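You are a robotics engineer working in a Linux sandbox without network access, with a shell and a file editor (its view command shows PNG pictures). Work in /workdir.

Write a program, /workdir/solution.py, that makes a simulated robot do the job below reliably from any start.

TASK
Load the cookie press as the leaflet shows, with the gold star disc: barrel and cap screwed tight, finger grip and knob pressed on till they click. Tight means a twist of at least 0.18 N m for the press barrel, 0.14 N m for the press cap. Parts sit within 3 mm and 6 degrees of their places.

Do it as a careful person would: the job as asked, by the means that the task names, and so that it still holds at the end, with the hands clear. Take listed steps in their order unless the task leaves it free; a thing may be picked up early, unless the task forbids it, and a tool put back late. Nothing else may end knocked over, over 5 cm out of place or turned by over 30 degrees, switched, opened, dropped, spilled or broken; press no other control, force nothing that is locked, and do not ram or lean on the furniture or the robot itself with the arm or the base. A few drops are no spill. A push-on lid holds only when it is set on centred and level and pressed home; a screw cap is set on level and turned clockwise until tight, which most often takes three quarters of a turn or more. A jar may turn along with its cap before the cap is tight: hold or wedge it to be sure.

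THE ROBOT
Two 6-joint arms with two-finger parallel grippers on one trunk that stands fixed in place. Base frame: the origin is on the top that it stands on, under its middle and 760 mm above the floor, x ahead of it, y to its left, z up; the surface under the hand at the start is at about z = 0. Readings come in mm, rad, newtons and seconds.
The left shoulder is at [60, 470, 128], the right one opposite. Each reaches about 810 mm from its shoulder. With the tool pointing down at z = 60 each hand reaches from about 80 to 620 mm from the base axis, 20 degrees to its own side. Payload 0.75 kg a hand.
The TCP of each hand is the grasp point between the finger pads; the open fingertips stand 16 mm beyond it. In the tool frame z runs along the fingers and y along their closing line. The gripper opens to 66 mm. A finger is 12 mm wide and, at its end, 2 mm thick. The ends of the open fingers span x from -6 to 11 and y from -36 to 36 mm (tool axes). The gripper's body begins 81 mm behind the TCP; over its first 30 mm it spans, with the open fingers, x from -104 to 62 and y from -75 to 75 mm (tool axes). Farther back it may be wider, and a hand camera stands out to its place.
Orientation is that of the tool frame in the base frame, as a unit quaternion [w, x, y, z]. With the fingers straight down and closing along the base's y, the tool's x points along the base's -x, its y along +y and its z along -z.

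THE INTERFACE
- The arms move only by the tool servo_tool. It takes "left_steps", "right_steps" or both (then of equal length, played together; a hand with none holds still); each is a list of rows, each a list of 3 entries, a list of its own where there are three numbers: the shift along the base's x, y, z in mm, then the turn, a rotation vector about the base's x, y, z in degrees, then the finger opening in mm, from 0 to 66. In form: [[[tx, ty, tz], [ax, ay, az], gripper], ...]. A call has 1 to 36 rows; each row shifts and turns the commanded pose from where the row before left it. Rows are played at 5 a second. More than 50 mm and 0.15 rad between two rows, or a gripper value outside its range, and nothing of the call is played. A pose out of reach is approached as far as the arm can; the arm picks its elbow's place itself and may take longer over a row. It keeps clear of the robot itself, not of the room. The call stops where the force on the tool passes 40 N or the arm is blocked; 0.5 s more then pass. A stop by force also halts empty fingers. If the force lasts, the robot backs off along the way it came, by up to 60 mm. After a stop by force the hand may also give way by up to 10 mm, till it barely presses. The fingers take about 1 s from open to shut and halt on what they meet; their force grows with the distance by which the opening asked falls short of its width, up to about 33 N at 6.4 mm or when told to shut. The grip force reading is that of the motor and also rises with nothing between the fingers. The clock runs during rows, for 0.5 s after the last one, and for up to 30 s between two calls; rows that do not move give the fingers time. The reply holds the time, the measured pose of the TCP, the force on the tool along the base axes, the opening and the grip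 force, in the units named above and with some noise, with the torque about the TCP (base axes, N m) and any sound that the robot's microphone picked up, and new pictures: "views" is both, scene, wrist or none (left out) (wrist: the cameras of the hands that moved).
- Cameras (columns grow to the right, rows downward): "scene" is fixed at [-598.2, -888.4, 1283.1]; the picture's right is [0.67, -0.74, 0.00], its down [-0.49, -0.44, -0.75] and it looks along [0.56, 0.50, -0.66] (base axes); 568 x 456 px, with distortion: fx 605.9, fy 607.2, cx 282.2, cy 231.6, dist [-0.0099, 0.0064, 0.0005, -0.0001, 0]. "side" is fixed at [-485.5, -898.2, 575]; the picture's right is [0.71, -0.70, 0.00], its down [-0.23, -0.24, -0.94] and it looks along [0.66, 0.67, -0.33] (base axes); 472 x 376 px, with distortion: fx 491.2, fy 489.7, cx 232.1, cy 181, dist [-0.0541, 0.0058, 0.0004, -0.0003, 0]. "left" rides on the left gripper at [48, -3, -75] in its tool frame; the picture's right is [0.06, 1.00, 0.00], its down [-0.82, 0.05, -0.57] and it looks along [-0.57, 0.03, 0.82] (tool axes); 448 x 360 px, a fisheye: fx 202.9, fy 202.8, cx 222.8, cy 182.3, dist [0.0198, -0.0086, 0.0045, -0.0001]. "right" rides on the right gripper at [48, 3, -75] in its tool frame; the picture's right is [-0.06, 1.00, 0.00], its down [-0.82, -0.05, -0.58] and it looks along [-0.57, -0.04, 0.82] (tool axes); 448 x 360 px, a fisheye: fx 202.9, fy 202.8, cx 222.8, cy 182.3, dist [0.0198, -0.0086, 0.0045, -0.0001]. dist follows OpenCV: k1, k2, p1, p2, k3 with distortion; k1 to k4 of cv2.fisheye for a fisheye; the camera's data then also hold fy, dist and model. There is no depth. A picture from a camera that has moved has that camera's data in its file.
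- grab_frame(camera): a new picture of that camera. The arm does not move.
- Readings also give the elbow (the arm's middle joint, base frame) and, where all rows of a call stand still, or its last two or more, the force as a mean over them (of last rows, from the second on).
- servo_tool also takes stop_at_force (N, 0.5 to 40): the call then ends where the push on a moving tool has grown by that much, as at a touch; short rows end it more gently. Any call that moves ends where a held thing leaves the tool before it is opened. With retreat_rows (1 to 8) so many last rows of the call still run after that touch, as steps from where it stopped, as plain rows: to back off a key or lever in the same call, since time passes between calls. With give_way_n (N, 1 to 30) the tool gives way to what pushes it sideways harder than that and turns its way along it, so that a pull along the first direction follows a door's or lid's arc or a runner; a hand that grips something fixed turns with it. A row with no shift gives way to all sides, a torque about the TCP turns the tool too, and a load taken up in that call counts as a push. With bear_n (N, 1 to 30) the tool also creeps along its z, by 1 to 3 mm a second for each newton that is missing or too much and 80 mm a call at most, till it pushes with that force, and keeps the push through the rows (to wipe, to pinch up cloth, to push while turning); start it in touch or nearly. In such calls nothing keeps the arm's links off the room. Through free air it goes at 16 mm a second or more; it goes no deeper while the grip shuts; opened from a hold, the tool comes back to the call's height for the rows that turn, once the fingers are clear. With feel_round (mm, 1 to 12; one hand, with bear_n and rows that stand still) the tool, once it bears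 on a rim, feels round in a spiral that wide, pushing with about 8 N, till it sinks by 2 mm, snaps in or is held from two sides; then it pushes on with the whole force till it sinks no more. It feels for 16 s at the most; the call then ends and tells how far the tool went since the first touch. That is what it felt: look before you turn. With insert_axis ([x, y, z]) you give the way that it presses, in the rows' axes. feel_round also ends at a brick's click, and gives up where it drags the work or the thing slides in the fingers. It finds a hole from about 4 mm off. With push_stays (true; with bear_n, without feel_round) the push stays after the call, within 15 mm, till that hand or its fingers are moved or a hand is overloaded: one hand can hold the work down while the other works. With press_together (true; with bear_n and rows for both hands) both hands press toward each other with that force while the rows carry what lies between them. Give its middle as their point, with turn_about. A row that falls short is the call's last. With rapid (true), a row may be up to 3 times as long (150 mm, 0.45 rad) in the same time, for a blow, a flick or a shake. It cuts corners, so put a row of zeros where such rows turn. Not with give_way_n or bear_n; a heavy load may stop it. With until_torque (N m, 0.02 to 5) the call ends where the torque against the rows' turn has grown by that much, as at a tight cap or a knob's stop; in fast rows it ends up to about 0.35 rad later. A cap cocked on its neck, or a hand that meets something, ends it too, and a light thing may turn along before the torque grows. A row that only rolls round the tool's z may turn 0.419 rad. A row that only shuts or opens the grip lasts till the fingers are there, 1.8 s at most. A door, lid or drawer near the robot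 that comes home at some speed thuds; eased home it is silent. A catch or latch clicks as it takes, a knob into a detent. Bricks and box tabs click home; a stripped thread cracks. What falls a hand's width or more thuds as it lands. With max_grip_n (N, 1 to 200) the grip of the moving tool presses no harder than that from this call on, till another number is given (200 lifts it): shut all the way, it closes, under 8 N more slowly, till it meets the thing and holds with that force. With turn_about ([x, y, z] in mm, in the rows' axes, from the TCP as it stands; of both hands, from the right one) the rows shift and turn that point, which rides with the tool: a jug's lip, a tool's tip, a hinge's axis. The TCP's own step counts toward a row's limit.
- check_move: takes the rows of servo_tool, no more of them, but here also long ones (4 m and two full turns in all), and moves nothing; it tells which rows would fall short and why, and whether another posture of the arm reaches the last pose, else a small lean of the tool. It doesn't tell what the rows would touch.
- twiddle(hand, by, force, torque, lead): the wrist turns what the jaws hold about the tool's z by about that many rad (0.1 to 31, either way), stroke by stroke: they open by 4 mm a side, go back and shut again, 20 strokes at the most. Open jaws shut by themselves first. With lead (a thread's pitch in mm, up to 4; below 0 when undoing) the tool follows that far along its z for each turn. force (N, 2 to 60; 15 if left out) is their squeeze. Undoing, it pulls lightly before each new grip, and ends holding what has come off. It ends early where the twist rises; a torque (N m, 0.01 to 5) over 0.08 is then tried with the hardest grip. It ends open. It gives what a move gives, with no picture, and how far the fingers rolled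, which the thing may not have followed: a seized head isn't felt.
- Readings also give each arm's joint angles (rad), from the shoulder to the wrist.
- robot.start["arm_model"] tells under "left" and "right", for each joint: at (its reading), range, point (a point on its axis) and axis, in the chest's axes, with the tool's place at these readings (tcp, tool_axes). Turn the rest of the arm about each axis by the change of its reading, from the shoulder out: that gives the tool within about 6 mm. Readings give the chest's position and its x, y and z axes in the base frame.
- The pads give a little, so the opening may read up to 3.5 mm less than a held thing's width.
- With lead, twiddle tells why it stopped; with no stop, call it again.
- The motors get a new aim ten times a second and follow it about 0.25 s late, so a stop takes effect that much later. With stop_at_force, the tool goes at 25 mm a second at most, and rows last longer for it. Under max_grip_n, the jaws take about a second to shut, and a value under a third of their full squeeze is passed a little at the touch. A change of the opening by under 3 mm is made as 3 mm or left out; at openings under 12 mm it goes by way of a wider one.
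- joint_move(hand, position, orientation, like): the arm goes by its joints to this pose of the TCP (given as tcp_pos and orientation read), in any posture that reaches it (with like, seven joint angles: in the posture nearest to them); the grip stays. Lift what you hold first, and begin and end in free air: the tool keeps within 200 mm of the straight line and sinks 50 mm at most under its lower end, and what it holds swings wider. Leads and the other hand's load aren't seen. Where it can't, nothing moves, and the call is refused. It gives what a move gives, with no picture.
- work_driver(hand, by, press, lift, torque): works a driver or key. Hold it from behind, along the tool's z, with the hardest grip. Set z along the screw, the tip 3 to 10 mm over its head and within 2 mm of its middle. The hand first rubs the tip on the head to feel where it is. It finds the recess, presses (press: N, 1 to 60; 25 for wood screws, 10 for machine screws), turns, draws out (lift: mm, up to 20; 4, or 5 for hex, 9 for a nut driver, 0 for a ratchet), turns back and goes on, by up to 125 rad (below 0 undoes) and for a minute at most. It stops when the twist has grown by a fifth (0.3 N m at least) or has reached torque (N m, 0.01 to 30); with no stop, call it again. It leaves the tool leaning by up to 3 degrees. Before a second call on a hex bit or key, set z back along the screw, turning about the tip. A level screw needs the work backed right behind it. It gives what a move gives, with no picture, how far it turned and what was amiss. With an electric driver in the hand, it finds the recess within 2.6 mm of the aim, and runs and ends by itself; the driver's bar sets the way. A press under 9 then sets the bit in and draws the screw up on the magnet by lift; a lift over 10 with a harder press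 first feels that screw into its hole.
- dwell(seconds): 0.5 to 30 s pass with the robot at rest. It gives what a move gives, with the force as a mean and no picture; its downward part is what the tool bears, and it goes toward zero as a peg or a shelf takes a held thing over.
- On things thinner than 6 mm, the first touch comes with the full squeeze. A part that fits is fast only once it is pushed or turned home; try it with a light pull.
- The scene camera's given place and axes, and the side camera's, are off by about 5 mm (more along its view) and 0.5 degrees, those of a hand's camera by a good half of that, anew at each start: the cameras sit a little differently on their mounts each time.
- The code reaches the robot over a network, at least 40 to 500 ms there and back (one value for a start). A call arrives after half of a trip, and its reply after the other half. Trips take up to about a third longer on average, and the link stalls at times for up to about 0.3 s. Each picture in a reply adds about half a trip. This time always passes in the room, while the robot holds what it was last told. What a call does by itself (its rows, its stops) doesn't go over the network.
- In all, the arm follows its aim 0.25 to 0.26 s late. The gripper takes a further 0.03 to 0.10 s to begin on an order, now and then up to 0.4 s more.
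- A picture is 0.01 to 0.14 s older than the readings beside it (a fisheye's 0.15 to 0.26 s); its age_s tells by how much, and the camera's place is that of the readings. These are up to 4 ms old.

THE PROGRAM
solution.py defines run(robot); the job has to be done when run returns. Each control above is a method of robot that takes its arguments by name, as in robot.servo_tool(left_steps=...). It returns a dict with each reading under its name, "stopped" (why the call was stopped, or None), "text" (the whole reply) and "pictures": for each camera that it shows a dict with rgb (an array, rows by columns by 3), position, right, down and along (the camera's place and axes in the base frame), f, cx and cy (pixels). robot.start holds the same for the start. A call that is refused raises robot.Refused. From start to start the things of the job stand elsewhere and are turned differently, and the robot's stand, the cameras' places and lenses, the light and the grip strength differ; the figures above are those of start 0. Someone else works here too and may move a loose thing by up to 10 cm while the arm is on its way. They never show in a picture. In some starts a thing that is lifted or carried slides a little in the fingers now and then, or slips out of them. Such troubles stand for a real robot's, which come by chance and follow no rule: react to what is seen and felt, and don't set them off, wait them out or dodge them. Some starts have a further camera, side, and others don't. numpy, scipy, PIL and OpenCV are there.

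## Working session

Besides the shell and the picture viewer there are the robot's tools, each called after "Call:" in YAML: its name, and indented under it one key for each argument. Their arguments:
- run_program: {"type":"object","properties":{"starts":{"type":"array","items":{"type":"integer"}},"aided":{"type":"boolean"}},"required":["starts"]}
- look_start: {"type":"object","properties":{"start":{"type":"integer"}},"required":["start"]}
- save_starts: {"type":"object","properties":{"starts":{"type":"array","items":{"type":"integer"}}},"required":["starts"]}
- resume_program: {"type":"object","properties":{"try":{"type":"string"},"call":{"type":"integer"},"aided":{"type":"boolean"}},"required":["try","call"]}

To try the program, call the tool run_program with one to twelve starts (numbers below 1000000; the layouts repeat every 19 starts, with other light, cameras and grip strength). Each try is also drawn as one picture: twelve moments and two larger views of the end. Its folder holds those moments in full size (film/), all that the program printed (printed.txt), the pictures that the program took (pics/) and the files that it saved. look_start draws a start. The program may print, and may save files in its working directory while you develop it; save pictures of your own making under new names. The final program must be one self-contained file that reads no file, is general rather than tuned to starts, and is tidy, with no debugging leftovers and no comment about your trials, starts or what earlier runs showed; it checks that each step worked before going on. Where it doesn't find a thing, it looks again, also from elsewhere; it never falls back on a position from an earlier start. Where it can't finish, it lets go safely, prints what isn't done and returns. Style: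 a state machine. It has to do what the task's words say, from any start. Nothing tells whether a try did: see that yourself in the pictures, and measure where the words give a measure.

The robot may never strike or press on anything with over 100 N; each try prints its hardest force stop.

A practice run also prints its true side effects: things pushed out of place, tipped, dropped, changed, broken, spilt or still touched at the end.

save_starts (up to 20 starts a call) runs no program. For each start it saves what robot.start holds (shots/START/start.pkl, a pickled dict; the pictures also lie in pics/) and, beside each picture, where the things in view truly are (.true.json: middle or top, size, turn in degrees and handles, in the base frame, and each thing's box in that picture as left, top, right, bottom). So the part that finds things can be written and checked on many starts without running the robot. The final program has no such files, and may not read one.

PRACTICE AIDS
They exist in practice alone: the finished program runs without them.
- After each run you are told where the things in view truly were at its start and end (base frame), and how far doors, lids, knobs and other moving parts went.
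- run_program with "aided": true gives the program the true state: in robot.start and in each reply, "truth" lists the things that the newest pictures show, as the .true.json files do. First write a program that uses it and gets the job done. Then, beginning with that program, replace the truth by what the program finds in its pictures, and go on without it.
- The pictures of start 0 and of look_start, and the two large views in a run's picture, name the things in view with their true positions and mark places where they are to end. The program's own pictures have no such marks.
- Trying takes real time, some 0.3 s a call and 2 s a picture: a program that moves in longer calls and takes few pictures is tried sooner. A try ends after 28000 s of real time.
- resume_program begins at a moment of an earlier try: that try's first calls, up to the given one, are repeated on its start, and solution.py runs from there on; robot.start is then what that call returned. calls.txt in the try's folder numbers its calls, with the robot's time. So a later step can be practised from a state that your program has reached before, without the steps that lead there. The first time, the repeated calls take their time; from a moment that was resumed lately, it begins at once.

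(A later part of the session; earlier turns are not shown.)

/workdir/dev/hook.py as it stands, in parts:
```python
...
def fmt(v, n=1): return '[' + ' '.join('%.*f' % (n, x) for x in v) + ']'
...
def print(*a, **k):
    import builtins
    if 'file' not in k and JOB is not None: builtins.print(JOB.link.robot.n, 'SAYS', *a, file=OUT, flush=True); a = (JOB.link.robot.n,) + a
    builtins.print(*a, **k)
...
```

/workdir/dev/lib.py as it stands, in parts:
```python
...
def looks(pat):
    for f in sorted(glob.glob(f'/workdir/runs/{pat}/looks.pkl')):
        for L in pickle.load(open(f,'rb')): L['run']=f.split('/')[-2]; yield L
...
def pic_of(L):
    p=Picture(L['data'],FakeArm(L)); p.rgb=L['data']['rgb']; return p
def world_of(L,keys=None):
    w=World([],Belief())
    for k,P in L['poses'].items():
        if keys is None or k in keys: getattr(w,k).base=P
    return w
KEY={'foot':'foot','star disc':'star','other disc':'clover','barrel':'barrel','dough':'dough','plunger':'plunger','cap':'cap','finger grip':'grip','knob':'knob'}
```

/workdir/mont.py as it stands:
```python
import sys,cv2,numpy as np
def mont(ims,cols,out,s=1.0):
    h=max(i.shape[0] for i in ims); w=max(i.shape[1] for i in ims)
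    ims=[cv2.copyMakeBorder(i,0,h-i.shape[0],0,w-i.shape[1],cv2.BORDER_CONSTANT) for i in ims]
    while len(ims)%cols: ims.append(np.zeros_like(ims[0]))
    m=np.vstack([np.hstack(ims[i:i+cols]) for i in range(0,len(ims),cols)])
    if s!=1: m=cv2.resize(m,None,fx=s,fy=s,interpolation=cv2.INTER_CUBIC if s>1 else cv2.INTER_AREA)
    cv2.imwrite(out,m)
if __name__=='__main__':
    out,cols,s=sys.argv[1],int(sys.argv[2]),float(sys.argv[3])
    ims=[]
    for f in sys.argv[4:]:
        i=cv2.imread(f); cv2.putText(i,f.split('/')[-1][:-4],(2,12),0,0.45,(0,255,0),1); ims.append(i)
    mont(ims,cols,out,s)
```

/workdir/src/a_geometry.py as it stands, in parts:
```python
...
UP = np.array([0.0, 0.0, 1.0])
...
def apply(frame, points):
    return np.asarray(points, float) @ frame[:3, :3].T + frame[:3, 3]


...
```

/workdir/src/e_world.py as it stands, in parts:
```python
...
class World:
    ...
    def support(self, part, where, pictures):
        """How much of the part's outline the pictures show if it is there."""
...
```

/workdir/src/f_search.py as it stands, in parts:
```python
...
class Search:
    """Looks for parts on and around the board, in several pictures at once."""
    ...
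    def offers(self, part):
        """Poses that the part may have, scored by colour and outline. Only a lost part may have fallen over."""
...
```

```bash
cd /workdir && cat dev/hook.py dev/e11.py dev/lib.py dev/dbg.sh dev/crop.py dev/pics.py dev/sub.py dev/bias.py dev/t29.py
```

```text
# ---- development only
import pickle as _pickle, os as _os, time as _time, traceback as _tb
np.set_printoptions(suppress=True, linewidth=200, precision=2)
class Logged:
    def __init__(s, robot, first=0):
        s._r = robot; s.start = robot.start; s.Refused = robot.Refused; s.log = [('start', {}, robot.start)]; s.first = first
    def __getattr__(s, name):
        def call(**k):
            r = getattr(s._r, name)(**k); s.log.append((name, k, r))
            for t in r.get('truth', []):
                if t['name'] in NAMES:
                    k = NAMES[t['name']]; o = TRUE.get(k); TRUE[k] = t; th = getattr(JOB.world, k) if JOB else None
                    if o and th and th.carrier is None and np.linalg.norm(np.subtract(o['centre'], t['centre'])) > 12: note(s.n, 'MOVED', k, o['centre'], t['centre'], 'tilt', t['tilt'], 'hand', fmt(JOB.left.pose[:3, 3], 0))
            return r
        return call
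    def save(s):
        _pickle.dump(LOOKS, open('looks.pkl', 'wb'))
        _pickle.dump(s.log[:1] + [(n, k, {a: b for a, b in r.items() if a != 'pictures'}) for n, k, r in s.log[1:]], open('log.pkl', 'wb'))
    @property
    def n(s): return len(s.log) - 1 + s.first
class _P(_pickle.Pickler):
    def persistent_id(s, o):
        if isinstance(o, type) and globals().get(o.__name__) is o: return ('g', o.__name__)
        if isinstance(o, Logged): return ('robot',)
        if isinstance(o, State): return ('state', o.name)
        if isinstance(o, (Lathe, Prism)): return ('g', [k for k, v in globals().items() if v is o][0])
class _U(_pickle.Unpickler):
    def persistent_load(s, p): return s.robot if p[0] == 'robot' else State[p[1]] if p[0] == 'state' else globals()[p[1]]
OUT = None; NOW = ['']
def note(*a): print(*a, file=OUT, flush=True)
NAMES={'baking board':'board','cookie press foot':'foot','star disc':'star','clover disc':'clover','press barrel':'barrel','dough log':'dough','press plunger':'plunger','press cap':'cap','finger grip':'grip','plunger knob':'knob'}
TRUE = {}
def put_truth(w, T, sig=3):
    b=T['board']; B=pose([b['centre'][0],b['centre'][1],0],turn(UP*b['yaw']*DEG)); M=w.board.pose
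    if abs(wrapped(difference(M,B)[5]))>2: B=B@pose(axes=turn(UP*np.pi))
    for k,t in T.items():
        if k!='board': th=getattr(w,k); th.put(M@inverse(B)@pose([t['centre'][0],t['centre'][1],th.rest],turn(UP*t['yaw']*DEG)),spread(sig,.1,.05,2*(k=='grip')))
def fmt(v, n=1): return '[' + ' '.join('%.*f' % (n, x) for x in v) + ']'
JOB = None
def _key(t): return [k for k in NAMES.values() if getattr(JOB.world, k) is t][0]
def _show(t, ag={}):
    s = '%s %s t%.1f a%.2f' % (_key(t), fmt(t.place), tilt(t.pose)/DEG, ag.get(t, -1)); T = TRUE.get(_key(t))
    return s + (' (true %s y%d t%d)' % (fmt(np.r_[T['centre'][:2], T['foot_top_z'][0]], 0), T['yaw'], T['tilt']) if T else '')
def state_note(arm, tag, *a):
    r = JOB.link.reading
    extra = {k: v for k, v in r.items() if not k.startswith(('left', 'right', 'chest', 'stops so')) and k not in ('text', 'time', 'truth', 'pictures', 'stopped')}
    lines = [l for l in r['text'].split('\n') if not l.startswith(('left', 'right', 'chest', 'time', 'stop'))]
    note(JOB.link.robot.n, arm.side[0], tag, *a, 'F', fmt(arm.reading('ft_force')), 'Tz %.2f w %.1f' % (arm.twist, arm.width), r['stopped'] or '', extra or '', lines or '')
def after(cls, name, f):
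    old = getattr(cls, name)
    def new(s, *a, **k):
        r = old(s, *a, **k); f(s, r, *a, **k); return r
    setattr(cls, name, new)
def overlay(w,p,s=2):
    arm=p.arm; rgb=(255*(p.rgb[...,::-1]/255.)**.8)
    im=cv2.resize(rgb.astype('u1'),None,fx=s,fy=s,interpolation=cv2.INTER_CUBIC)
    pts=[w.outline(t,p)[:,:3] for t in [w.board]+w.parts if t.known]+[apply(arm.pose,finger_outline(sd,arm.width)[:,:3]) for sd in(-1,1)]
    for u in p.project(np.vstack(pts)): cv2.circle(im,tuple(np.round(((u+.5)*s-.5)*16).astype(int)),14,(0,255,0),-1,cv2.LINE_AA,4)
    return im
LOOKS = []
def _absorbed(w, ag, picture, *a, **k):
    arm = picture.arm; J = JOB; key = _key
    LOOKS.append(dict(call=J.link.robot.n,side=arm.side,camera=arm.camera,tool=arm.pose,cit=inverse(arm.pose)@arm.camera,width=arm.width,poses={key(t):t.pose for t in [w.board]+w.parts if t.known},
        held=arm.held and key(arm.held),step=key(J.step.part) if J.steps else None,ag={key(t):v for t,v in ag.items() if t not in(1,-1)},true=dict(TRUE),state=NOW[0],
        fresh=[NAMES.get(t['name']) for t in J.link.robot.log[-1][2].get('truth',[])],data=picture.data))
    _os.makedirs('ov', exist_ok=True); cv2.imwrite('ov/%d.jpg' % JOB.link.robot.n, overlay(w, picture))
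    things = [JOB.step.part] + ([JOB.step.gates[-1].thing] if JOB.step.part.carrier is not None else []) if JOB.steps else []
    note(JOB.link.robot.n, 'look', *[_show(t, ag) for t in things if t.known], *['LOW %s %.2f' % (_key(t), v) for t, v in ag.items() if v < .35 and t not in (-1, 1)],
         'rel ' + fmt(np.r_[arm.held.relative[:3, 3], arm.held.relative[:2, 2] / DEG]) if arm.held else '')
def instrument(cls):
    after(World, 'absorb', _absorbed)
    after(Picture, '__init__', lambda s, r, data, arm: s.__dict__.update(rgb=data['rgb'], data=data))
    after(Arm, 'creep', lambda s, r, goal, point: state_note(s, '  creep', 'z %.1f' % apply(s.pose, point)[2], fmt(s.miss(goal, point))))
    after(Arm, 'glide', lambda s, r, goal, *a: state_note(s, '  glide', fmt(s.pose[:3, 3], 0), fmt(s.miss(goal, PINCH)), 'yaw %.0f lean %.0f' % (heading(-goal[:3, 0])/DEG, 180-tilt(goal)/DEG)))
    after(Arm, 'grip', lambda s, r, *a: state_note(s, '  grip', *a, 'force %.1f' % s.reading('gripper_force')))
    after(Arm, 'lean_on', lambda s, r, goals, point, force: state_note(s, '  lean %.0f' % force, 'q6 %.2f z %.1f' % (s.angles[5], apply(s.pose, point)[2]), fmt(s.miss(goals[-1], point)), 'tilt %.1f' % (tilt(inverse(s.pose) @ goals[-1])/DEG)))
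    for st in State:
        if hasattr(cls, st.name.lower()):
            def wrap(f, st=st):
                def g(s):
                    n = s.link.robot.n; NOW[0] = '%s %d' % (st.name, n)
                    note('==', st.name, s.step.part.name if s.steps else '', 't %.0f call %d cpu %.0f' % (s.link.reading['time'], n, _time.process_time()))
                    _os.makedirs('ck', exist_ok=True)
                    with open('ck/%d_%s.pkl' % (n, st.name), 'wb') as o: _P(o).dump((s, st, TRUE))
                    return f(s)
                return g
            setattr(cls, st.name.lower(), wrap(getattr(cls, st.name.lower())))
def print(*a, **k):
    import builtins
    if 'file' not in k and JOB is not None: builtins.print(JOB.link.robot.n, 'SAYS', *a, file=OUT, flush=True); a = (JOB.link.robot.n,) + a
    builtins.print(*a, **k)
def dev_run(cls, robot, resume=None):
    global JOB, OUT
    OUT = open('dbg.txt', 'w')
    if not getattr(cls, '_inst', 0): instrument(cls); cls._inst = 1
    robot = Logged(robot, int(resume.split('/')[1].split('_')[0]) if resume else 0)
    try:
        if resume:
            u = _U(open('/workdir/runs/%s/ck/%s.pkl' % tuple(resume.split('/')), 'rb')); u.robot = robot
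            JOB, state, T = u.load(); TRUE.update(T); JOB.steps = leaflet(JOB.world)[7-len(JOB.steps):]
            JOB.run(state)
        else:
            JOB = cls(robot); JOB.run()
    except Exception:
        note(_tb.format_exc()); print(_tb.format_exc()[-400:])
    finally:
        robot.save()
def run(robot):
    dev_run(Job, robot, RESUME)
import glob, pickle, sys
sys.path.insert(0, '/workdir')
exec(''.join(open(f).read() for f in sorted(glob.glob('/workdir/src/*.py'))))
np.set_printoptions(suppress=True, linewidth=220, precision=2)
def getlog(run): return pickle.load(open(f'/workdir/runs/{run}/log.pkl', 'rb'))
class Stub:
    def __init__(s, start): s.start = start
def plot(panels, out, w=1600, h=170):
    ims=[]
    for ys in panels:
        im=np.full((h,w,3),255,'u1'); lo=min(np.min(y) for y in ys); hi=max(np.max(y) for y in ys)+1e-9
        for y,c in zip(ys,[(200,0,0),(0,0,220),(0,150,0),(0,0,0)]):
            P=np.c_[np.linspace(50,w-5,len(y)),h-6-(np.array(y)-lo)/(hi-lo)*(h-12)].astype('i4'); cv2.polylines(im,[P],False,c,1,cv2.LINE_AA)
            for p in P: cv2.circle(im,tuple(p),2,c,-1)
        cv2.putText(im,'%.3g'%hi,(0,12),0,.45,(0,0,0)); cv2.putText(im,'%.3g'%lo,(0,h-4),0,.45,(0,0,0)); im[-1]=128; ims.append(im)
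    cv2.imwrite(out,np.vstack(ims))
NAMES={'baking board':'board','cookie press foot':'foot','star disc':'star','clover disc':'clover','press barrel':'barrel','dough log':'dough','press plunger':'plunger','press cap':'cap','finger grip':'grip','plunger knob':'knob'}
def truthof(log):
    T={}
    for n,k,r in log:
        for t in r.get('truth',[]):
            if t['name'] in NAMES: T.setdefault(NAMES[t['name']],t)
    return T
def setup(log):
    link=Link(Stub(log[0][2])); b=Belief(); link.arms=[Arm(link,s,b) for s in('left','right')]; return link,World(link,b)
def pictures(log,link):
    for n,k,r in log[1:]:
        if 'left_tcp_pos' in r:
            link.reading=r
            for a in link.arms: a.update()
        if n=='grab_frame':
            d=r['pictures'][k['camera']]; p=Picture(d); p.rgb=d['rgb']; yield p,link.arms[k['camera']=='right']
def overlay(w,p,arm,s=2):
    p.mask_fingers(arm.camera_in_tool,arm.width); rgb=(255*(p.rgb[...,::-1]/255.)**.8); rgb[~p.clear]=rgb[~p.clear]*.7+[60,0,0]
    im=cv2.resize(rgb.astype('u1'),None,fx=s,fy=s,interpolation=cv2.INTER_CUBIC); C=inverse(arm.camera)
    pts=[w.outline(t,p,arm)[:,:3] for t in [w.board]+w.parts if t.known]+[apply(arm.pose,finger_outline(sd,arm.width)[:,:3]) for sd in(-1,1)]
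    for u in p.project(apply(C,np.vstack(pts))): cv2.circle(im,tuple(np.round(((u+.5)*s-.5)*16).astype(int)),12,(0,255,0),-1,cv2.LINE_AA,4)
    return im
from mont import mont
def put_truth(w,T,sig=3):
    b=T['board']; B=pose([b['centre'][0],b['centre'][1],0],turn(UP*b['yaw']*DEG)); M=w.board.pose
    if abs(wrapped(difference(M,B)[5]))>2: B=B@pose(axes=turn(UP*np.pi))
    for k,t in T.items():
        if k!='board': th=getattr(w,k); th.put(M@inverse(B)@pose([t['centre'][0],t['centre'][1],th.rest],turn(UP*t['yaw']*DEG)),spread(sig,.1,.05,2*(k=='grip')))
def joint_log(log, side='left'):
    link,w=setup(log); a=link.arms[side=='right']; cmd=a.chain(a.angles)[0]; aim=a.angles.copy(); out=[]
    for i,(n,k,r) in enumerate(log):
        if n!='servo_tool': continue
        link.reading=r; a.update()
        if side+'_steps' not in k: continue
        for sh,tu,g in k[side+'_steps']:
            cmd=pose(cmd[:3,3]+sh,turn(np.array(tu)*DEG)@cmd[:3,:3]); aim=a.solve(cmd,aim,a.chain)
        J=a.jacobian(a.angles); J[:3]/=1000
        tau=J.T@np.r_[r[side+'_ft_force'],r[side+'_wrist_torque']]
        out.append((i,aim.copy(),a.angles.copy(),tau,len(k[side+'_steps'])))
    return out
exec(open('/workdir/dev/hook.py').read())
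Dev = Job
def load_ck(run, name):
    u=_U(open(f'/workdir/runs/{run}/ck/{name}.pkl','rb')); u.robot=None; return u.load()
def first_call(run):
    s=open(f'/workdir/runs/{run}/solution.py').read().rsplit('RESUME = ',1)[1].strip()
    return 0 if s=='None' else int(s.split('/')[1].split('_')[0])
def rgb_of(log,i): return list(log[i][2]['pictures'].values())[0]['rgb']
def looks(pat):
    for f in sorted(glob.glob(f'/workdir/runs/{pat}/looks.pkl')):
        for L in pickle.load(open(f,'rb')): L['run']=f.split('/')[-2]; yield L
SH=dict(foot=FOOT,star=DISC,clover=DISC,barrel=BARREL,dough=DOUGH,plunger=PLUNGER,cap=CAP,grip=GRIP,knob=KNOB)
class FakeArm:
    held=None
    def __init__(s,L): s.camera=L['camera']; s.pose=L['tool']; s.width=L['width']
def pic_of(L):
    p=Picture(L['data'],FakeArm(L)); p.rgb=L['data']['rgb']; return p
def world_of(L,keys=None):
    w=World([],Belief())
    for k,P in L['poses'].items():
        if keys is None or k in keys: getattr(w,k).base=P
    return w
KEY={'foot':'foot','star disc':'star','other disc':'clover','barrel':'barrel','dough':'dough','plunger':'plunger','cap':'cap','finger grip':'grip','knob':'knob'}
#!/bin/bash
# dbg.sh run from to [all]
awk -v a=$2 -v b=$3 '{n=$1+0; if ($1=="==") n=$(NF-2)+0; if (n>0) m=n} m>=a && m<=b' /workdir/runs/$1*/dbg.txt | (if [ -z "$4" ]; then grep -v creep; else cat; fi) | sed 's/  */ /g; s/\.0 / /g; s/ a-1.00//; s/ l / /' | cut -c1-200
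# crop.py run cols x0 y0 w h zoom calls...   (overlay crops; coordinates in camera pixels)
import sys,glob,cv2,numpy as np
run=glob.glob('/workdir/runs/'+sys.argv[1]+'*')[0]; cols,x,y,w,h=map(int,sys.argv[2:7]); z=float(sys.argv[7]); ims=[]
for c in sys.argv[8:]:
    im=cv2.imread(f'{run}/ov/{c}.jpg')[2*y:2*(y+h),2*x:2*(x+w)]; im=cv2.resize(im,None,fx=z/2,fy=z/2,interpolation=cv2.INTER_CUBIC if z>2 else cv2.INTER_AREA); cv2.putText(im,c,(3,16),0,.6,(0,255,255)); ims.append(im)
ims+=[0*ims[0]]*(-len(ims)%cols)
cv2.imwrite('/workdir/v/a.png',np.vstack([np.hstack(ims[i:i+cols]) for i in range(0,len(ims),cols)]))
# pics.py run cols scale calls...
from lib import *
import os as _os
run=sys.argv[1]; cols=int(sys.argv[2]); s=float(sys.argv[3]); ims=[]
for c in sys.argv[4:]:
    f=f'/workdir/runs/{run}/ov/{c}.jpg'
    if _os.path.exists(f): im=cv2.imread(f)
    else: im=(255*(rgb_of(getlog(run),int(c.rstrip('r'))-first_call(run))[...,::-1]/255.)**.8).astype('u1')
    im=cv2.resize(im,(int(448*s),int(360*s)),interpolation=cv2.INTER_AREA if im.shape[1]>448*s else cv2.INTER_CUBIC); cv2.putText(im,c,(3,16),0,.6,(0,255,255)); ims.append(im)
ims+=[0*ims[0]]*(-len(ims)%cols)
cv2.imwrite('/workdir/v/a.png',np.vstack([np.hstack(ims[i:i+cols]) for i in range(0,len(ims),cols)]))
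def sub(f,*pairs):
    f='/workdir/'+f; s=open(f).read()
    for a,b in zip(pairs[::2],pairs[1::2]):
        assert a in s,(f,a); s=s.replace(a,b)
    open(f,'w').write(s)
def between(f,a,b,new):
    f='/workdir/'+f; s=open(f).read(); i=s.index(a); j=s.index(b,i) if b else len(s)
    open(f,'w').write(s[:i]+new+s[j:])
from lib import *
G=[('star','foot',27,0),('barrel','foot',27,0),('dough','barrel',115,0),('plunger','barrel',115,0),('cap','plunger',107.7,15),('cap','barrel',115,0),('grip','plunger',107.7,0),('grip','cap',28,0),('knob','plunger',107.7,0)]
out={g:[] for g in G}
for L in looks(sys.argv[1]):
    for g in G:
        a,b,h,lead=g; P=L['poses']
        if L['held']==a and L['side']=='left' and a in L['fresh']:
            d=apply(P[a],UP*lead)-apply(P[b],UP*h)
            if np.hypot(*d[:2])<6 and 2<d[2]<20:
                est=apply(P[a],UP*SH[a].height/2)-apply(P[b],UP*h); tr=np.subtract(L['true'][a]['centre'],L['true'][b]['centre'])-UP*(h-SH[b].height/2)
                R=turn(UP*heading(-L['tool'][:3,0])); out[g].append(np.r_[(est-tr)@R,(P[a][:3,2]@R)[:2]/DEG,(P[b][:3,2]@R)[:2]/DEG])
for g,v in out.items():
    if v: print(g[:2],len(v),'mean',fmt(np.mean(v,0)),'sd',fmt(np.std(v,0)))
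from lib import *
import time,itertools
for run,g in itertools.groupby(looks(sys.argv[1]),lambda L:L['run']):
    g=list(g); V=g[:3]; w=world_of(V[-1],['board']); T=V[-1]['true']; t0=time.time(); S=Search(w,[pic_of(L) for L in V]); out=[]
    for t in w.parts:
        c=[(o.score,np.linalg.norm(o.where[:2,3]-T[KEY[t.name]]['centre'][:2])) for o in S.offers(t)]
        out.append('%s %.2f/%.2f'%(KEY[t.name][:4],max([s for s,d in c if d<18],default=0),max([s for s,d in c if d>=18],default=0)))
    print(run[4:],'%.0fs'%(time.time()-t0),*out,flush=True)
```

View /workdir/start0/pics/000_scene.png

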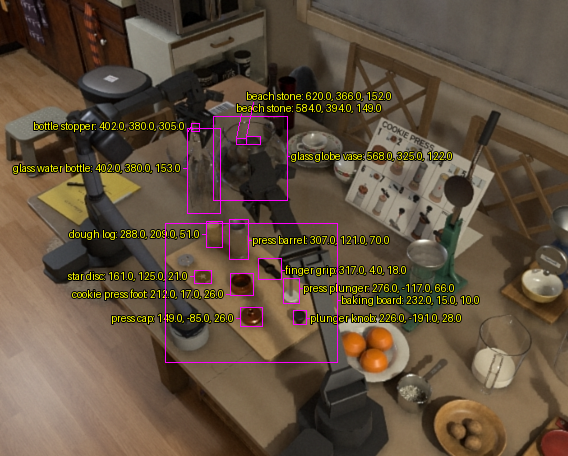

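```bash
cd /workdir && ls runs | tail -20; ls runs/019_start24; grep -n "SAYS\|==" runs/019_start24/dbg.txt | tail -20; grep "==" runs/019_start27/dbg.txt
```

```text
008_start3
009_start3
010_start3
011_start3
012_start3
013_start3
014_start3
015_start3
016_start3
017_start1
018_start1
019_start19
019_start21
019_start23
019_start24
019_start26
019_start27
019_start30
019_start33
019_start35
calls.txt
ck
dbg.txt
film
film.png
log.pkl
looks.pkl
ov
pics
printed.txt
solution.py
51:== DROP star disc t 60 call 47 cpu 7
54:== CHECK star disc t 63 call 49 cpu 7
57:== PLAN barrel t 64 call 51 cpu 7
58:== PICK barrel t 64 call 51 cpu 7
80:== CARRY barrel t 86 call 72 cpu 9
100:== SCREW barrel t 112 call 91 cpu 13
175:== CHECK barrel t 226 call 169 cpu 15
178:== PLAN dough t 228 call 171 cpu 15
179:== PICK dough t 228 call 171 cpu 16
196:== CARRY dough t 248 call 187 cpu 17
197:188 SAYS the left arm was stopped: stopped in row 5 (left hand): the held thing left the tool; the commanded pose is now the measured one
198:== RECOVER dough t 251 call 188 cpu 18
214:== SURVEY dough t 270 call 203 cpu 18
231:219 SAYS the dough isn't in sight
232:== RECOVER dough t 296 call 219 cpu 22
235:== SURVEY dough t 299 call 221 cpu 22
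252:237 SAYS the dough isn't in sight
253:== RECOVER dough t 323 call 237 cpu 25
256:== SURVEY dough t 325 call 239 cpu 25
273:255 SAYS the dough isn't in sight
== BEGIN star disc t 0 call 0 cpu 0
== SURVEY star disc t 12 call 5 cpu 1
== PLAN star disc t 29 call 14 cpu 3
== PICK star disc t 29 call 14 cpu 4
== CARRY star disc t 44 call 26 cpu 5
== DROP star disc t 63 call 43 cpu 7
== CHECK star disc t 66 call 45 cpu 7
== PLAN barrel t 68 call 47 cpu 7
== PICK barrel t 68 call 47 cpu 8
== CARRY barrel t 95 call 70 cpu 10
== SCREW barrel t 126 call 92 cpu 14
== CHECK barrel t 242 call 164 cpu 16
== PLAN dough t 243 call 166 cpu 16
== PICK dough t 243 call 166 cpu 17
== CARRY dough t 266 call 183 cpu 18
== DROP dough t 306 call 219 cpu 21
== CHECK dough t 309 call 221 cpu 21
== PLAN plunger t 311 call 223 cpu 22
== PICK plunger t 311 call 223 cpu 23
== CARRY plunger t 332 call 240 cpu 25
== DROP plunger t 367 call 270 cpu 28
== CHECK plunger t 371 call 272 cpu 28
== PLAN cap t 372 call 274 cpu 29
== PICK cap t 372 call 274 cpu 30
== CARRY cap t 394 call 291 cpu 32
== SCREW cap t 457 call 343 cpu 36
== CHECK cap t 566 call 409 cpu 38
== PLAN finger grip t 567 call 411 cpu 38
== PICK finger grip t 567 call 411 cpu 39
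== CARRY finger grip t 591 call 429 cpu 40
== PRESS finger grip t 753 call 580 cpu 50
== CHECK finger grip t 775 call 598 cpu 50
== PLAN knob t 776 call 600 cpu 50
== PICK knob t 776 call 600 cpu 51
== CARRY knob t 802 call 621 cpu 53
== PRESS knob t 854 call 662 cpu 58
== CHECK knob t 891 call 686 cpu 59
== PLAN  t 892 call 688 cpu 59
```

```bash
cd /workdir && for r in 21 23; do n=$(grep "SAYS.*left the tool" runs/019_start$r/dbg.txt | head -1 | cut -d' ' -f1); echo "--- $r $n"; dev/dbg.sh 019_start$r $((n-6)) $((n+3)); done; echo; dev/dbg.sh 019_start24 180 192; grep MOVED runs/019*/dbg.txt | head
```

```text
--- 21 319
316 look cap [174.2 -69.4 12.1] t0 a0.82 (true [179 -66 12] y-86 t0) 
317 grip 0 200 force 32.5 F [0.7 -2.1 2.4] Tz 0.01 w 20.6 
318 look cap [173.6 -69.5 12.0] t0.3 a0.88 (true [178 -66 12] y-86 t0) barrel [212.9 49.5 26.2] t0.4 (true [217 52 26] y-23 t0) rel [2.5 0.1 32.1 0.3 -0.1]
319 SAYS the left arm was stopped: stopped in row 5 (left hand): the held thing left the tool; the commanded pose is now the measured one
== RECOVER cap t 393 call 319 cpu 33
320 grip 66 force 0.1 F [0.9 -3.3 -0.2] Tz -0.01 w 66.1 
320 SAYS the left hand can't reach its goal
== RECOVER cap t 395 call 320 cpu 33
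321 grip 66 force 0.1 F [1.6 -4.6 0.8] Tz 0.00 w 66.1 
321 SAYS the left hand can't reach its goal
== RECOVER cap t 396 call 321 cpu 33
322 grip 66 force 0.1 F [1.6 -3.9 0.5] Tz 0.02 w 66.1 
322 SAYS the left hand can't reach its goal
--- 23 343
338 look cap [153.3 -2.6 12.0] t0 a0.84 (true [153 -7 12] y-89 t0) LOW barrel 0.08 
339 grip 0 200 force 33 F [-0.5 1.2 3.4] Tz -0.01 w 20.9 
340 look cap [153.1 -2.8 11.9] t0.2 a0.78 (true [153 -7 12] y-89 t0) barrel [200.7 108 25.9] t1.2 a0.08 (true [201 101 26] y9 t0) LOW barrel 0.08 rel [1.7 0.1 33.6 0.1 -0.2]
341 glide [154 -4 71] [0.6 -0.7 4.7] yaw -60 lean 0 F [0.3 -1.2 -3.6] Tz -0.02 w 20.9 
342 look cap [152.6 -2.1 36.5] t0.6 a0.82 (true [153 -6 37] y-89 t1) barrel [200.7 108 25.9] t1.2 a0.12 (true [201 101 26] y9 t0) LOW barrel 0.12 rel [1.5 0.1 34.3 0.5 -0.3]
== CARRY cap t 569 call 342 cpu 39
343 SAYS the left arm was stopped: stopped in row 5 (left hand): the held thing left the tool; the commanded pose is now the measured one
== RECOVER cap t 574 call 343 cpu 40
344 grip 66 force 0.1 F [0 1.7 -1.9] Tz 0.06 w 65.9 
345 glide [155 18 198] [-0.1 -1.3 1.8] yaw -60 lean 1 F [0.3 -1.2 -3.4] Tz 0.04 w 65.9 
== SURVEY cap t 578 call 345 cpu 41
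346 glide [155 18 224] [0 0 -1.0] yaw -60 lean 1 F [-1.9 7 -3.3] Tz 0.03 w 65.9 

183 look dough [306.1 227.2 12.0] t0 a0.92 (true [307 224 12] y-100 t0) 
184 grip 0 6 force 4.3 F [-0.9 1.4 1.7] Tz -0.01 w 36.7 
185 look dough [304.5 225.8 11.5] t0.6 a0.58 (true [307 223 12] y-100 t1) barrel [222.8 38.8 26.3] t0.5 (true [222 35 26] y-59 t0) rel [1.9 -0.8 71.7 0.1 -0.9]
186 glide [307 225 112] [-0.2 -0.7 1.7] yaw -60 lean 1 F [1.7 -0.8 -4.4] Tz 0.02 w 36.7 
187 look dough [304.6 226.4 39.3] t0.5 a0.54 (true [307 224 40] y-102 t0) barrel [222.8 38.9 26.3] t0.5 (true [222 35 26] y-59 t0) rel [1.8 -1.2 72 0.2 -0.6]
== CARRY dough t 248 call 187 cpu 17
188 SAYS the left arm was stopped: stopped in row 5 (left hand): the held thing left the tool; the commanded pose is now the measured one
== RECOVER dough t 251 call 188 cpu 18
189 glide [309 227 100] [0.2 -0.1 -1.1] yaw -60 lean 1 F [-0.5 0 2.7] Tz -0.01 w 0 
```

```bash
cd /workdir && dev/dbg.sh 019_start27 598 700
```

```text
598 glide [189 121 189] [-0.9 3.3 -3.3] yaw -72 lean 22 F [0.7 0.2 -3.8] Tz 0.03 w 57 
== CHECK finger grip t 775 call 598 cpu 50
599 glide [189 121 210] [-0.6 0.3 -1.1] yaw -72 lean 23 F [0.7 0 -3.7] Tz 0.04 w 65.9 
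600 look grip [185.5 125.5 146.2] t0.6 a0.86 (true [184 127 145] y-60 t0) cap [185.9 124.9 129.2] t0.7 a0.87 (true [184 127 129] y63 t0) 
== PLAN knob t 776 call 600 cpu 50
== PICK knob t 776 call 600 cpu 51
601 glide [228 45 210] [4.4 1.9 0.4] yaw -72 lean 23 F [-2.1 3.3 -1.6] Tz 0.01 w 65.9 
602 glide [274 -81 99] [-2.3 0.8 2.5] yaw -72 lean 20 F [-2.4 7 -1.1] Tz -0.01 w 65.9 
603 look knob [271.9 -81.3 12.1] t0 a0.74 (true [266 -82 12] y-79 t0) 
604 glide [272 -78 72] [-0.1 -1.8 -2.8] yaw -72 lean 20 F [-0.7 -1.5 1.9] Tz 0.02 w 65.9 
605 look knob [271.9 -81.2 12.1] t0 a0.76 (true [266 -82 12] y-79 t0) 
617 look knob [271.9 -81.2 12.1] t0 a0.73 (true [266 -82 12] y-79 t0) 
618 grip 0 200 force 28.8 F [-0.7 1.3 1.9] Tz 0.02 w 34.2 
619 look knob [272 -80.5 12.9] t0 a0.88 (true [267 -82 12] y-79 t0) plunger [186.2 125.1 104.3] t0.3 (true [184 127 104] y-86 t0) rel [11.7 -0 31.8 -19.8 0.1]
620 glide [271 -79 69] [0.8 -1.5 8.1] yaw -72 lean 20 F [0.3 -0.7 -3.7] Tz 0.02 w 34.2 
621 look knob [270.9 -78.3 35.8] t0.8 a0.85 (true [266 -80 34] y-80 t1) plunger [186.2 125.1 104.3] t0.3 (true [184 127 104] y-86 t0) rel [11.8 -0.1 30.9 -19.7 0.2]
== CARRY knob t 802 call 621 cpu 53
622 glide [263 -47 124] [-2.8 0.8 -3.9] yaw -72 lean 20 F [2.1 -8.1 0.4] Tz -0.03 w 34.2 
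623 look knob [263 -46.6 91.4] t0.3 a0.70 (true [259 -48 89] y-79 t0) plunger [186.2 125.1 104.3] t0.3 (true [184 127 104] y-86 t0) rel [11.9 -0.2 30.7 -19.7 0.2]
624 glide [249 -14 172] [0.5 0.2 -0.4] yaw -72 lean 20 F [2.6 -7 -0.8] Tz 0.05 w 34.2 
625 look knob [248.9 -13.8 139.5] t0.3 a0.83 (true [245 -16 137] y-79 t0) plunger [186.2 125.1 104.3] t0.3 (true [184 127 104] y-86 t0) rel [12 -0.3 30.5 -19.7 0.3]
626 glide [239 18 225] [0.2 0.4 -1.0] yaw -72 lean 20 F [2.2 -4.5 0.6] Tz -0.01 w 34.2 
627 look knob [238.6 18.4 191.5] t0.2 a0.83 (true [236 17 190] y-80 t0) plunger [186.2 125.1 104.3] t0.3 (true [184 127 104] y-86 t0) rel [12 -0.2 30.8 -19.8 0.3]
628 glide [229 51 277] [0 -0.7 -2.1] yaw -72 lean 20 F [0.4 -0.2 -2.9] Tz 0.01 w 34.2 
629 look knob [228.1 51.9 244.0] t0.5 a0.85 (true [226 51 242] y-79 t0) plunger [186.2 125.1 104.3] t0.3 (true [184 127 104] y-86 t0) rel [11.9 -0.2 30.8 -19.8 0.3]
630 glide [207 88 278] [-0.2 -0.9 -3.3] yaw -72 lean 20 F [2 -5.9 2.6] Tz -0.01 w 34.2 
631 look knob [207.3 88.6 245.1] t0.3 a0.82 (true [206 89 243] y-79 t0) plunger [186.2 125.3 104.3] t0.3 a0.77 (true [184 127 104] y-86 t0) rel [11.9 -0.2 30.9 -19.7 0.3]
632 glide [186 125 273] [-0.1 -0.3 1.6] yaw -72 lean 20 F [1.6 -4.5 2.5] Tz -0.02 w 34.2 
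633 look knob [185.8 125 240.6] t0.3 a0.80 (true [185 125 238] y-79 t0) plunger [186.2 125.2 104.3] t0.3 a0.71 (true [184 127 104] y-86 t0) rel [11.9 -0.2 30.8 -19.7 0.4]
634 look knob [185.7 124.9 240.6] t0.3 a0.80 (true [185 125 238] y-79 t0) plunger [186.2 125.2 104.3] t0.3 a0.69 (true [184 127 104] y-86 t0) rel [11.9 -0.2 30.7 -19.6 0.4]
635 r glide [236 59 174] [-1.5 -0.2 5.5] yaw 126 lean 68 F [-2.9 -4.4 -0.2] Tz 0.03 w 40 
636 look knob [184.4 125.2 240.5] t0.3 a0.70 (true [185 125 238] y-79 t0) plunger [184.9 125.5 104.3] t0.3 a0.90 (true [184 127 104] y-86 t0) 
637 r glide [205 98 179] [-1.5 0.9 0.2] yaw 126 lean 68 F [-3 -5.5 -0.7] Tz 0.13 w 40 
638 look knob [184.5 125.3 240.4] t0.3 a0.43 (true [185 125 238] y-79 t0) plunger [185 125.5 104.3] t0.3 a0.64 (true [184 127 104] y-86 t0) 
639 r glide [186 123 179] [-0.4 0.3 0.6] yaw 126 lean 68 F [-3.3 -5.1 0.4] Tz 0.02 w 40 
640 look knob [184.5 125 240.2] t0.3 a0.60 (true [185 125 238] y-79 t0) plunger [185 125.5 104.3] t0.3 a0.81 (true [184 127 104] y-86 t0) 
644 r grip 0 200 force 28.5 F [0.7 1.7 1.1] Tz -0.01 w 8.6 
645 r glide [186 125 182] [-0 -0.3 4.0] yaw 127 lean 68 F [-0.1 -1 -2.3] Tz -0.12 w 8.6 
646 look knob [184.3 125.1 240.3] t0.3 a0.57 (true [185 125 238] y-79 t0) plunger [184.1 125.7 106.5] t0.4 a0.94 (true [184 127 105] y-86 t0) rel [11.8 -0.3 30.7 -19.7 0.4]
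647 glide [184 126 264] [0.6 0.1 -0.9] yaw -72 lean 20 F [1.8 -4.7 3.3] Tz -0.02 w 34.2 
648 look knob [183.6 126.4 231.2] t0.2 a0.68 (true [184 126 229] y-79 t0) plunger [183.9 126 106.8] t0.4 a0.93 (true [184 127 105] y-86 t1) rel [11.9 -0.3 30.5 -19.7 0.4]
654 look knob [184.8 128.1 218.6] t0.4 a0.57 (true [186 128 216] y-79 t0) plunger [183.9 126.1 107.1] t0.4 a1.00 (true [184 127 105] y-86 t1) rel [12 -0.4 30.3 -19.8 0.4]
== PRESS knob t 854 call 662 cpu 58
671 r lean -8 q6 -1.76 z 179 [0 -0.3 -1.6] tilt 0.1 F [0.2 -1.4 -8.0] Tz 0.07 w 8.6 
672 lean 8 q6 0.05 z 203.9 [0.4 -0.4 0.0] tilt 0.1 F [-0.1 2.2 13.9] Tz -0.01 w 34.2 
673 r lean -11 q6 -1.77 z 178.1 [0.4 -0.3 -0.7] tilt 0.3 F [0.2 2.1 -16.2] Tz -0.05 w 8.6 
674 lean 11 q6 0.04 z 203.9 [0.6 -1.1 0.1] tilt 0.1 F [-0.7 1.4 15.8] Tz 0.02 w 34.2 
675 r lean -14 q6 -1.76 z 178.9 [0.5 -0.2 -1.4] tilt 0.3 F [-2.1 -2.6 -18.5] Tz -0.05 w 8.6 {'heard': 'snap'} ['heard: snap']
676 lean 14 q6 0.05 z 203.9 [0.6 -0.8 0.0] tilt 0.1 F [0.5 1.9 17.5] Tz -0.01 w 34.2 
677 lean 8 q6 0.05 z 206.9 [0.4 -1.1 -3.0] tilt 0.4 F [0.8 2.2 11.0] Tz -0.01 w 34.2 
678 r lean -8 q6 -1.76 z 181.8 [0.2 -1.1 -4.4] tilt 0.3 F [-0.7 -2.6 -7.6] Tz 0.17 w 8.6 
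679 lean 0 q6 0.05 z 206.8 [0.3 -1.1 -2.9] tilt 0.4 F [0.2 0.5 2.2] Tz 0.01 w 34.2 
680 r lean 0 q6 -1.76 z 181.8 [0.2 -1.1 -4.3] tilt 0.3 F [-1.8 -3 3.3] Tz 0.11 w 8.6 
681 r grip 40 force 0 F [-1.4 -3.1 0.5] Tz 0.10 w 39.7 
682 r glide [234 62 185] [0.1 -1.9 -1.6] yaw 126 lean 68 F [4.4 6.6 -1.3] Tz -0.12 w 39.7 
683 r glide [293 -224 244] [4.8 0.3 -3.8] yaw 42 lean 0 F [4.5 3.4 2.2] Tz 0.01 w 39.7 
684 glide [185 124 235] [0.2 0.6 -1.7] yaw -72 lean 20 F [-1.9 4.1 2.9] Tz 0.02 w 34.2 
685 grip 60 force 0 F [-0.9 1.2 -0.1] Tz -0.04 w 60.2 
686 glide [186 124 249] [-0.7 -0.8 5.5] yaw -72 lean 20 F [-1.8 3.1 -4.1] Tz 0.01 w 60.2 
== CHECK knob t 891 call 686 cpu 59
687 glide [187 123 270] [-0.1 0.8 -0.8] yaw -72 lean 19 F [-2.2 3.8 -2.9] Tz 0.02 w 65.9 
688 look knob [184.4 126.1 201.5] t0.9 a0.74 (true [184 127 200] y-79 t0) plunger [184.8 125.6 104.1] t0.2 a0.56 (true [184 127 104] y-86 t0) 
== PLAN t 892 call 688 cpu 59
689 glide [170 260 302] [-1.6 -0.2 -2.0] yaw -8 lean 0 F [1.6 -3.4 2.1] Tz -0.01 w 65.9 
```

```bash
cd /workdir/dev && ls ../runs/019_start24/ov | tr '\n' ' ' && python3 pics.py 019_start24 3 1.2 205 207 209 211 213 215
```

```text
11.jpg 111.jpg 115.jpg 136.jpg 140.jpg 16.jpg 171.jpg 173.jpg 175.jpg 18.jpg 183.jpg 185.jpg 187.jpg 205.jpg 207.jpg 209.jpg 211.jpg 213.jpg 215.jpg 217.jpg 219.jpg 223.jpg 225.jpg 227.jpg 229.jpg 231.jpg 233.jpg 235.jpg 237.jpg 24.jpg 241.jpg 243.jpg 245.jpg 247.jpg 249.jpg 251.jpg 253.jpg 255.jpg 26.jpg 28.jpg 30.jpg 32.jpg 34.jpg 35.jpg 37.jpg 41.jpg 51.jpg 54.jpg 56.jpg 68.jpg 7.jpg 70.jpg 72.jpg 74.jpg 76.jpg 78.jpg 79.jpg 81.jpg 87.jpg 9.jpg 97.jpg 
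```

View /workdir/v/a.png

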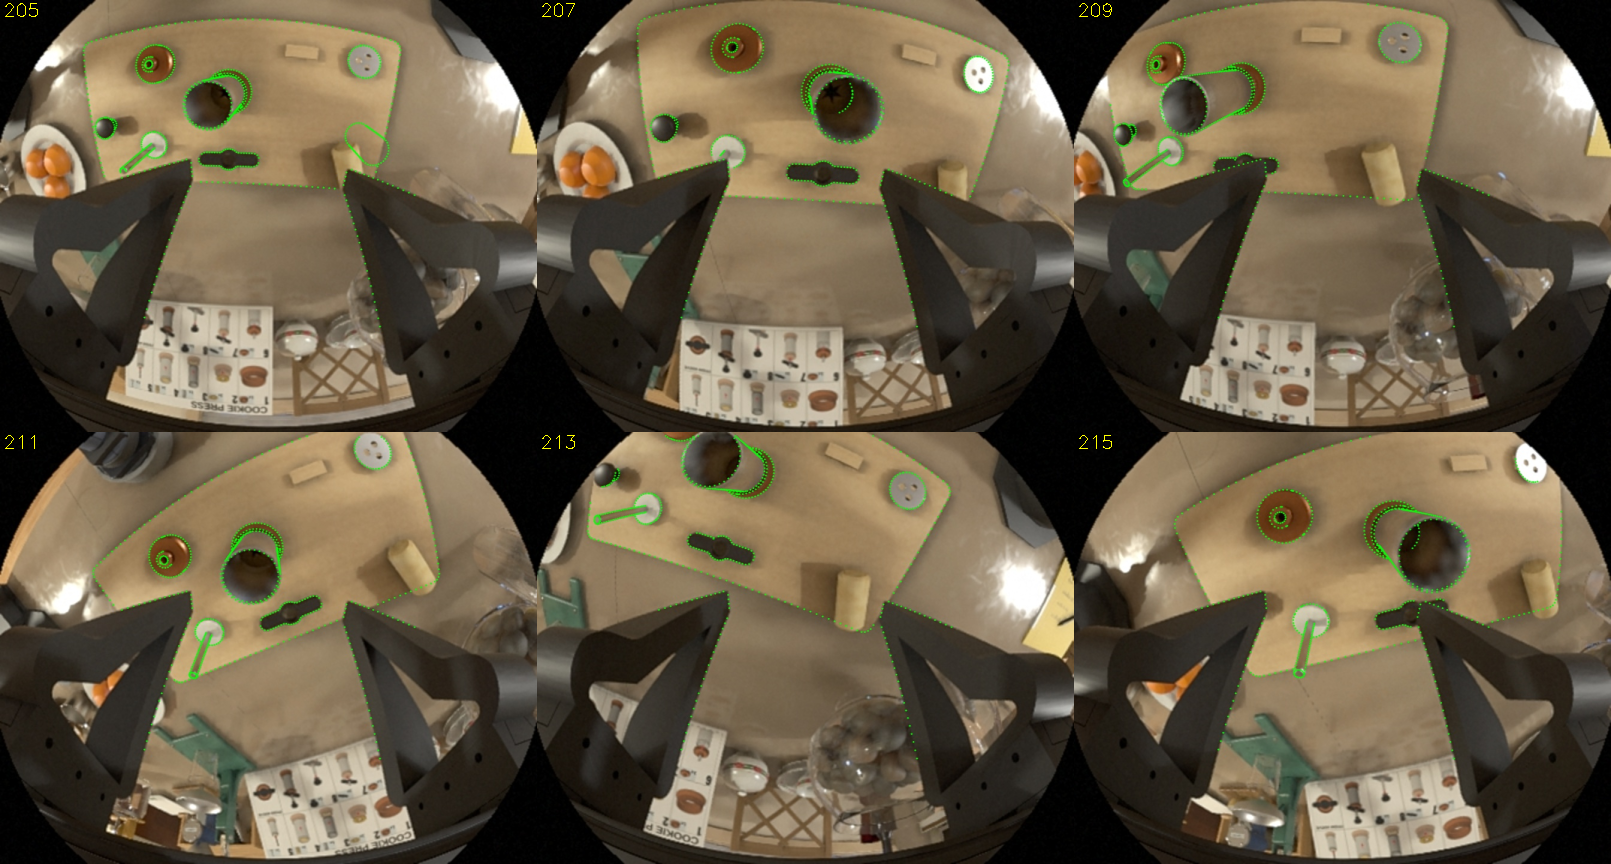

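```bash
cd /workdir/dev && cat > t30.py <<'EOF'
from lib import *
import time
g=[L for L in looks('019_start24') if L['call']>=205]
for V in (g[:3],g[1:4],g[2:5],g[3:7]):
    w=world_of(V[-1],[k for k in V[-1]['poses'] if k!='dough']); T=V[-1]['true']; t0=time.time(); S=Search(w,[pic_of(L) for L in V])
    w.dough.lost_at=np.array([304,226,60.])
    o=sorted(S.offers(w.dough),key=lambda o:-o.score)
    print('%.1fs'%(time.time()-t0),T['dough']['centre'],T['dough']['tilt'],T['dough']['yaw'])
    for x in o[:6]: print('   %.2f'%x.score,fmt(apply(x.where,UP*39),0),fmt(x.where[:3,2],2))
    print({KEY[p.name]:round(float(w.support(p,p.pose,S.pictures)),2) for p in w.known_parts})
EOF
OMP_NUM_THREADS=1 python3 t30.py; cd ..; grep -h -A2 "== CHECK" runs/019*/dbg.txt | grep look | sed 's/(true[^)]*)//g' | cut -d' ' -f3- | sort | cut -c1-150
```

```text
1.5s [357.0, 205.0, 33.0] 90 -77.0
   0.80 [356 210 33] [-0.97 -0.24 0.00]
   0.79 [357 210 33] [0.97 0.25 0.00]
   0.58 [358 211 33] [-0.97 -0.26 0.00]
   0.48 [362 211 33] [0.98 0.18 0.00]
   0.44 [346 206 33] [0.96 0.28 0.00]
   0.38 [346 206 33] [-0.95 -0.31 0.00]
{'foot': 0.81, 'star': 0.81, 'clover': 0.86, 'barrel': 0.86, 'plunger': 0.85, 'cap': 0.9, 'grip': 0.7, 'knob': 0.87}
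1.9s [357.0, 205.0, 33.0] 90 -77.0
   0.82 [356 210 33] [-0.97 -0.24 0.00]
   0.82 [356 210 33] [0.97 0.23 0.00]
   0.48 [361 211 33] [0.97 0.25 0.00]
   0.48 [361 211 33] [-0.97 -0.25 0.00]
   0.44 [348 207 33] [-0.96 -0.29 0.00]
   0.37 [348 207 33] [0.95 0.32 0.00]
{'foot': 0.79, 'star': 0.81, 'clover': 0.88, 'barrel': 0.87, 'plunger': 0.82, 'cap': 0.91, 'grip': 0.68, 'knob': 0.88}
1.8s [357.0, 205.0, 33.0] 90 -77.0
   0.82 [356 210 33] [0.97 0.22 0.00]
   0.82 [356 210 33] [-0.97 -0.23 0.00]
   0.55 [359 210 33] [0.98 0.22 0.00]
   0.53 [359 212 33] [-0.97 -0.25 0.00]
   0.48 [350 208 33] [0.98 0.21 0.00]
   0.48 [350 208 33] [-0.98 -0.21 0.00]
{'foot': 0.8, 'star': 0.0, 'clover': 0.82, 'barrel': 0.89, 'plunger': 0.83, 'cap': 0.9, 'grip': 0.76, 'knob': 0.9}
2.5s [357.0, 205.0, 33.0] 90 -77.0
   0.81 [356 210 33] [0.97 0.23 0.00]
   0.80 [356 210 33] [-0.97 -0.24 0.00]
   0.49 [350 208 33] [-0.98 -0.21 0.00]
   0.49 [350 208 33] [0.98 0.21 0.00]
   0.28 [355 224 33] [0.95 -0.32 0.00]
   0.28 [372 235 33] [0.22 -0.98 0.00]
{'foot': 0.8, 'star': 0.57, 'clover': 0.8, 'barrel': 0.87, 'plunger': 0.84, 'cap': 0.91, 'grip': 0.74, 'knob': 0.82}
barrel [187.0 118.6 26.0] t0.6 a0.74  foot [188.1 119.1 11.9] t0.0 a0.72  
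barrel [192.2 117.1 26.2] t0.5 a0.76  foot [192.2 115.9 12.0] t0.0 a0.77  
barrel [193.6 119.9 26.5] t0.1 a0.86  foot [193.8 119.1 12.0] t0.0 a0.80  
barrel [198.7 11.6 26.0] t0.4 a0.87  foot [198.9 10.5 12.0] t0.0 a0.78  
barrel [200.2 107.9 26.2] t0.8 a0.85  foot [200.5 106.6 11.9] t0.0 a0.72  
barrel [202.2 11.2 25.8] t0.5 a0.76  foot [201.7 10.6 12.0] t0.0 a0.78  
barrel [213.0 48.0 26.2] t0.4 a0.84  foot [212.9 47.2 12.0] t0.0 a0.85  
barrel [222.8 38.9 26.3] t0.5 a0.68  foot [222.1 38.1 12.0] t0.0 a0.76  
barrel [238.3 105.6 26.4] t0.6 a0.68  foot [239.2 104.7 11.9] t0.0 a0.75  
cap [188.3 127.3 128.8] t1.5 a0.82  barrel [187.3 128.1 25.8] t0.4 a1.00  
cap [188.8 123.9 128.0] t0.8 a0.81  barrel [188.9 124.8 25.8] t0.3 a0.92  
cap [193.3 126.7 129.3] t0.9 a0.83  barrel [193.3 127.8 26.3] t0.2 a0.95  
cap [197.0 17.2 128.6] t1.0 a0.90  barrel [196.5 19.0 26.0] t0.7 a1.00  
cap [239.6 110.3 128.9] t1.0 a0.75  barrel [238.8 112.5 26.3] t1.0 a-1.00  
dough [188.5 119.7 23.9] t2.4 a1.00  barrel [188.0 119.5 25.9] t0.5 a0.62  
dough [192.6 117.4 22.5] t2.0 a0.94  barrel [192.1 117.6 25.9] t0.6 a0.82  
dough [193.5 119.2 25.3] t1.5 a1.00  barrel [193.4 119.5 26.7] t0.3 a0.89  
dough [199.2 11.9 23.6] t1.1 a1.00  barrel [199.0 11.9 25.9] t0.6 a0.77  
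dough [201.0 108.0 22.2] t3.0 a0.70  barrel [200.5 108.4 25.8] t1.1 a0.61  
dough [204.2 14.0 23.4] t1.3 a1.00  barrel [203.9 13.8 25.5] t0.6 a0.78  
dough [213.5 49.5 24.1] t1.4 a0.96  barrel [213.0 49.4 26.1] t0.4 a0.89  
dough [238.6 107.5 24.0] t1.5 a0.83  barrel [238.4 107.5 26.4] t1.0 a0.81  
grip [185.5 125.5 146.2] t0.6 a0.86  cap [185.9 124.9 129.2] t0.7 a0.87  
grip [189.5 130.9 144.2] t0.8 a0.77  cap [188.5 131.7 129.4] t1.6 a0.89  
grip [239.9 113.6 145.2] t1.0 a0.78  cap [239.7 113.3 129.3] t0.8 a0.79  
knob [184.4 126.1 201.5] t0.9 a0.74  plunger [184.8 125.6 104.1] t0.2 a0.56  
knob [187.0 132.9 202.1] t0.1 a0.81  plunger [187.8 132.2 104.2] t0.4 a0.80  
knob [240.4 114.3 201.4] t0.6 a0.81  plunger [240.7 114.2 104.5] t0.1 a0.15  LOW plunger 0.15 
plunger [189.2 119.5 105.4] t0.3 a0.72  barrel [188.3 119.6 25.8] t0.6 a0.63  
plunger [192.4 116.7 106.4] t0.2 a0.93  barrel [192.3 117.6 25.9] t0.6 a0.81  
plunger [193.5 119.2 107.2] t0.5 a0.96  barrel [193.6 119.4 26.5] t0.4 a0.68  
plunger [199.5 11.3 105.6] t0.7 a0.95  barrel [199.0 12.0 26.0] t0.7 a0.90  
plunger [200.8 106.6 106.4] t0.1 a0.67  barrel [200.5 108.1 25.9] t1.2 a0.70  
plunger [212.9 49.1 107.2] t0.6 a0.96  barrel [213.0 49.7 26.2] t0.4 a0.83  
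plunger [238.9 105.9 106.9] t0.4 a0.78  barrel [238.5 107.0 26.4] t1.1 a0.78  
star [179.5 103.2 26.4] t1.1 a0.77  foot [179.6 102.6 11.9] t0.0 a0.88  
star [189.5 111.5 27.2] t0.5 a0.93  foot [189.4 110.5 11.9] t0.0 a0.84  
star [194.8 114.0 25.9] t1.0 a0.91  foot [194.3 114.3 12.0] t0.0 a0.90  
star [196.0 105.3 26.8] t1.6 a0.90  foot [195.6 104.9 11.9] t0.0 a0.79  
star [198.6 6.2 25.8] t0.5 a0.92  foot [199.1 6.4 11.9] t0.0 a0.91  
star [203.0 14.7 25.6] t0.9 a0.88  foot [202.8 14.5 11.9] t0.0 a0.88  
star [217.1 44.6 25.3] t0.8 a0.93  foot [217.0 43.4 12.0] t0.0 a0.87  
star [222.4 38.1 26.2] t0.2 a0.95  foot [222.4 38.4 12.0] t0.0 a0.86  
star [243.9 107.1 25.8] t0.9 a0.83  foot [243.4 107.0 11.9] t0.0 a0.82  
```

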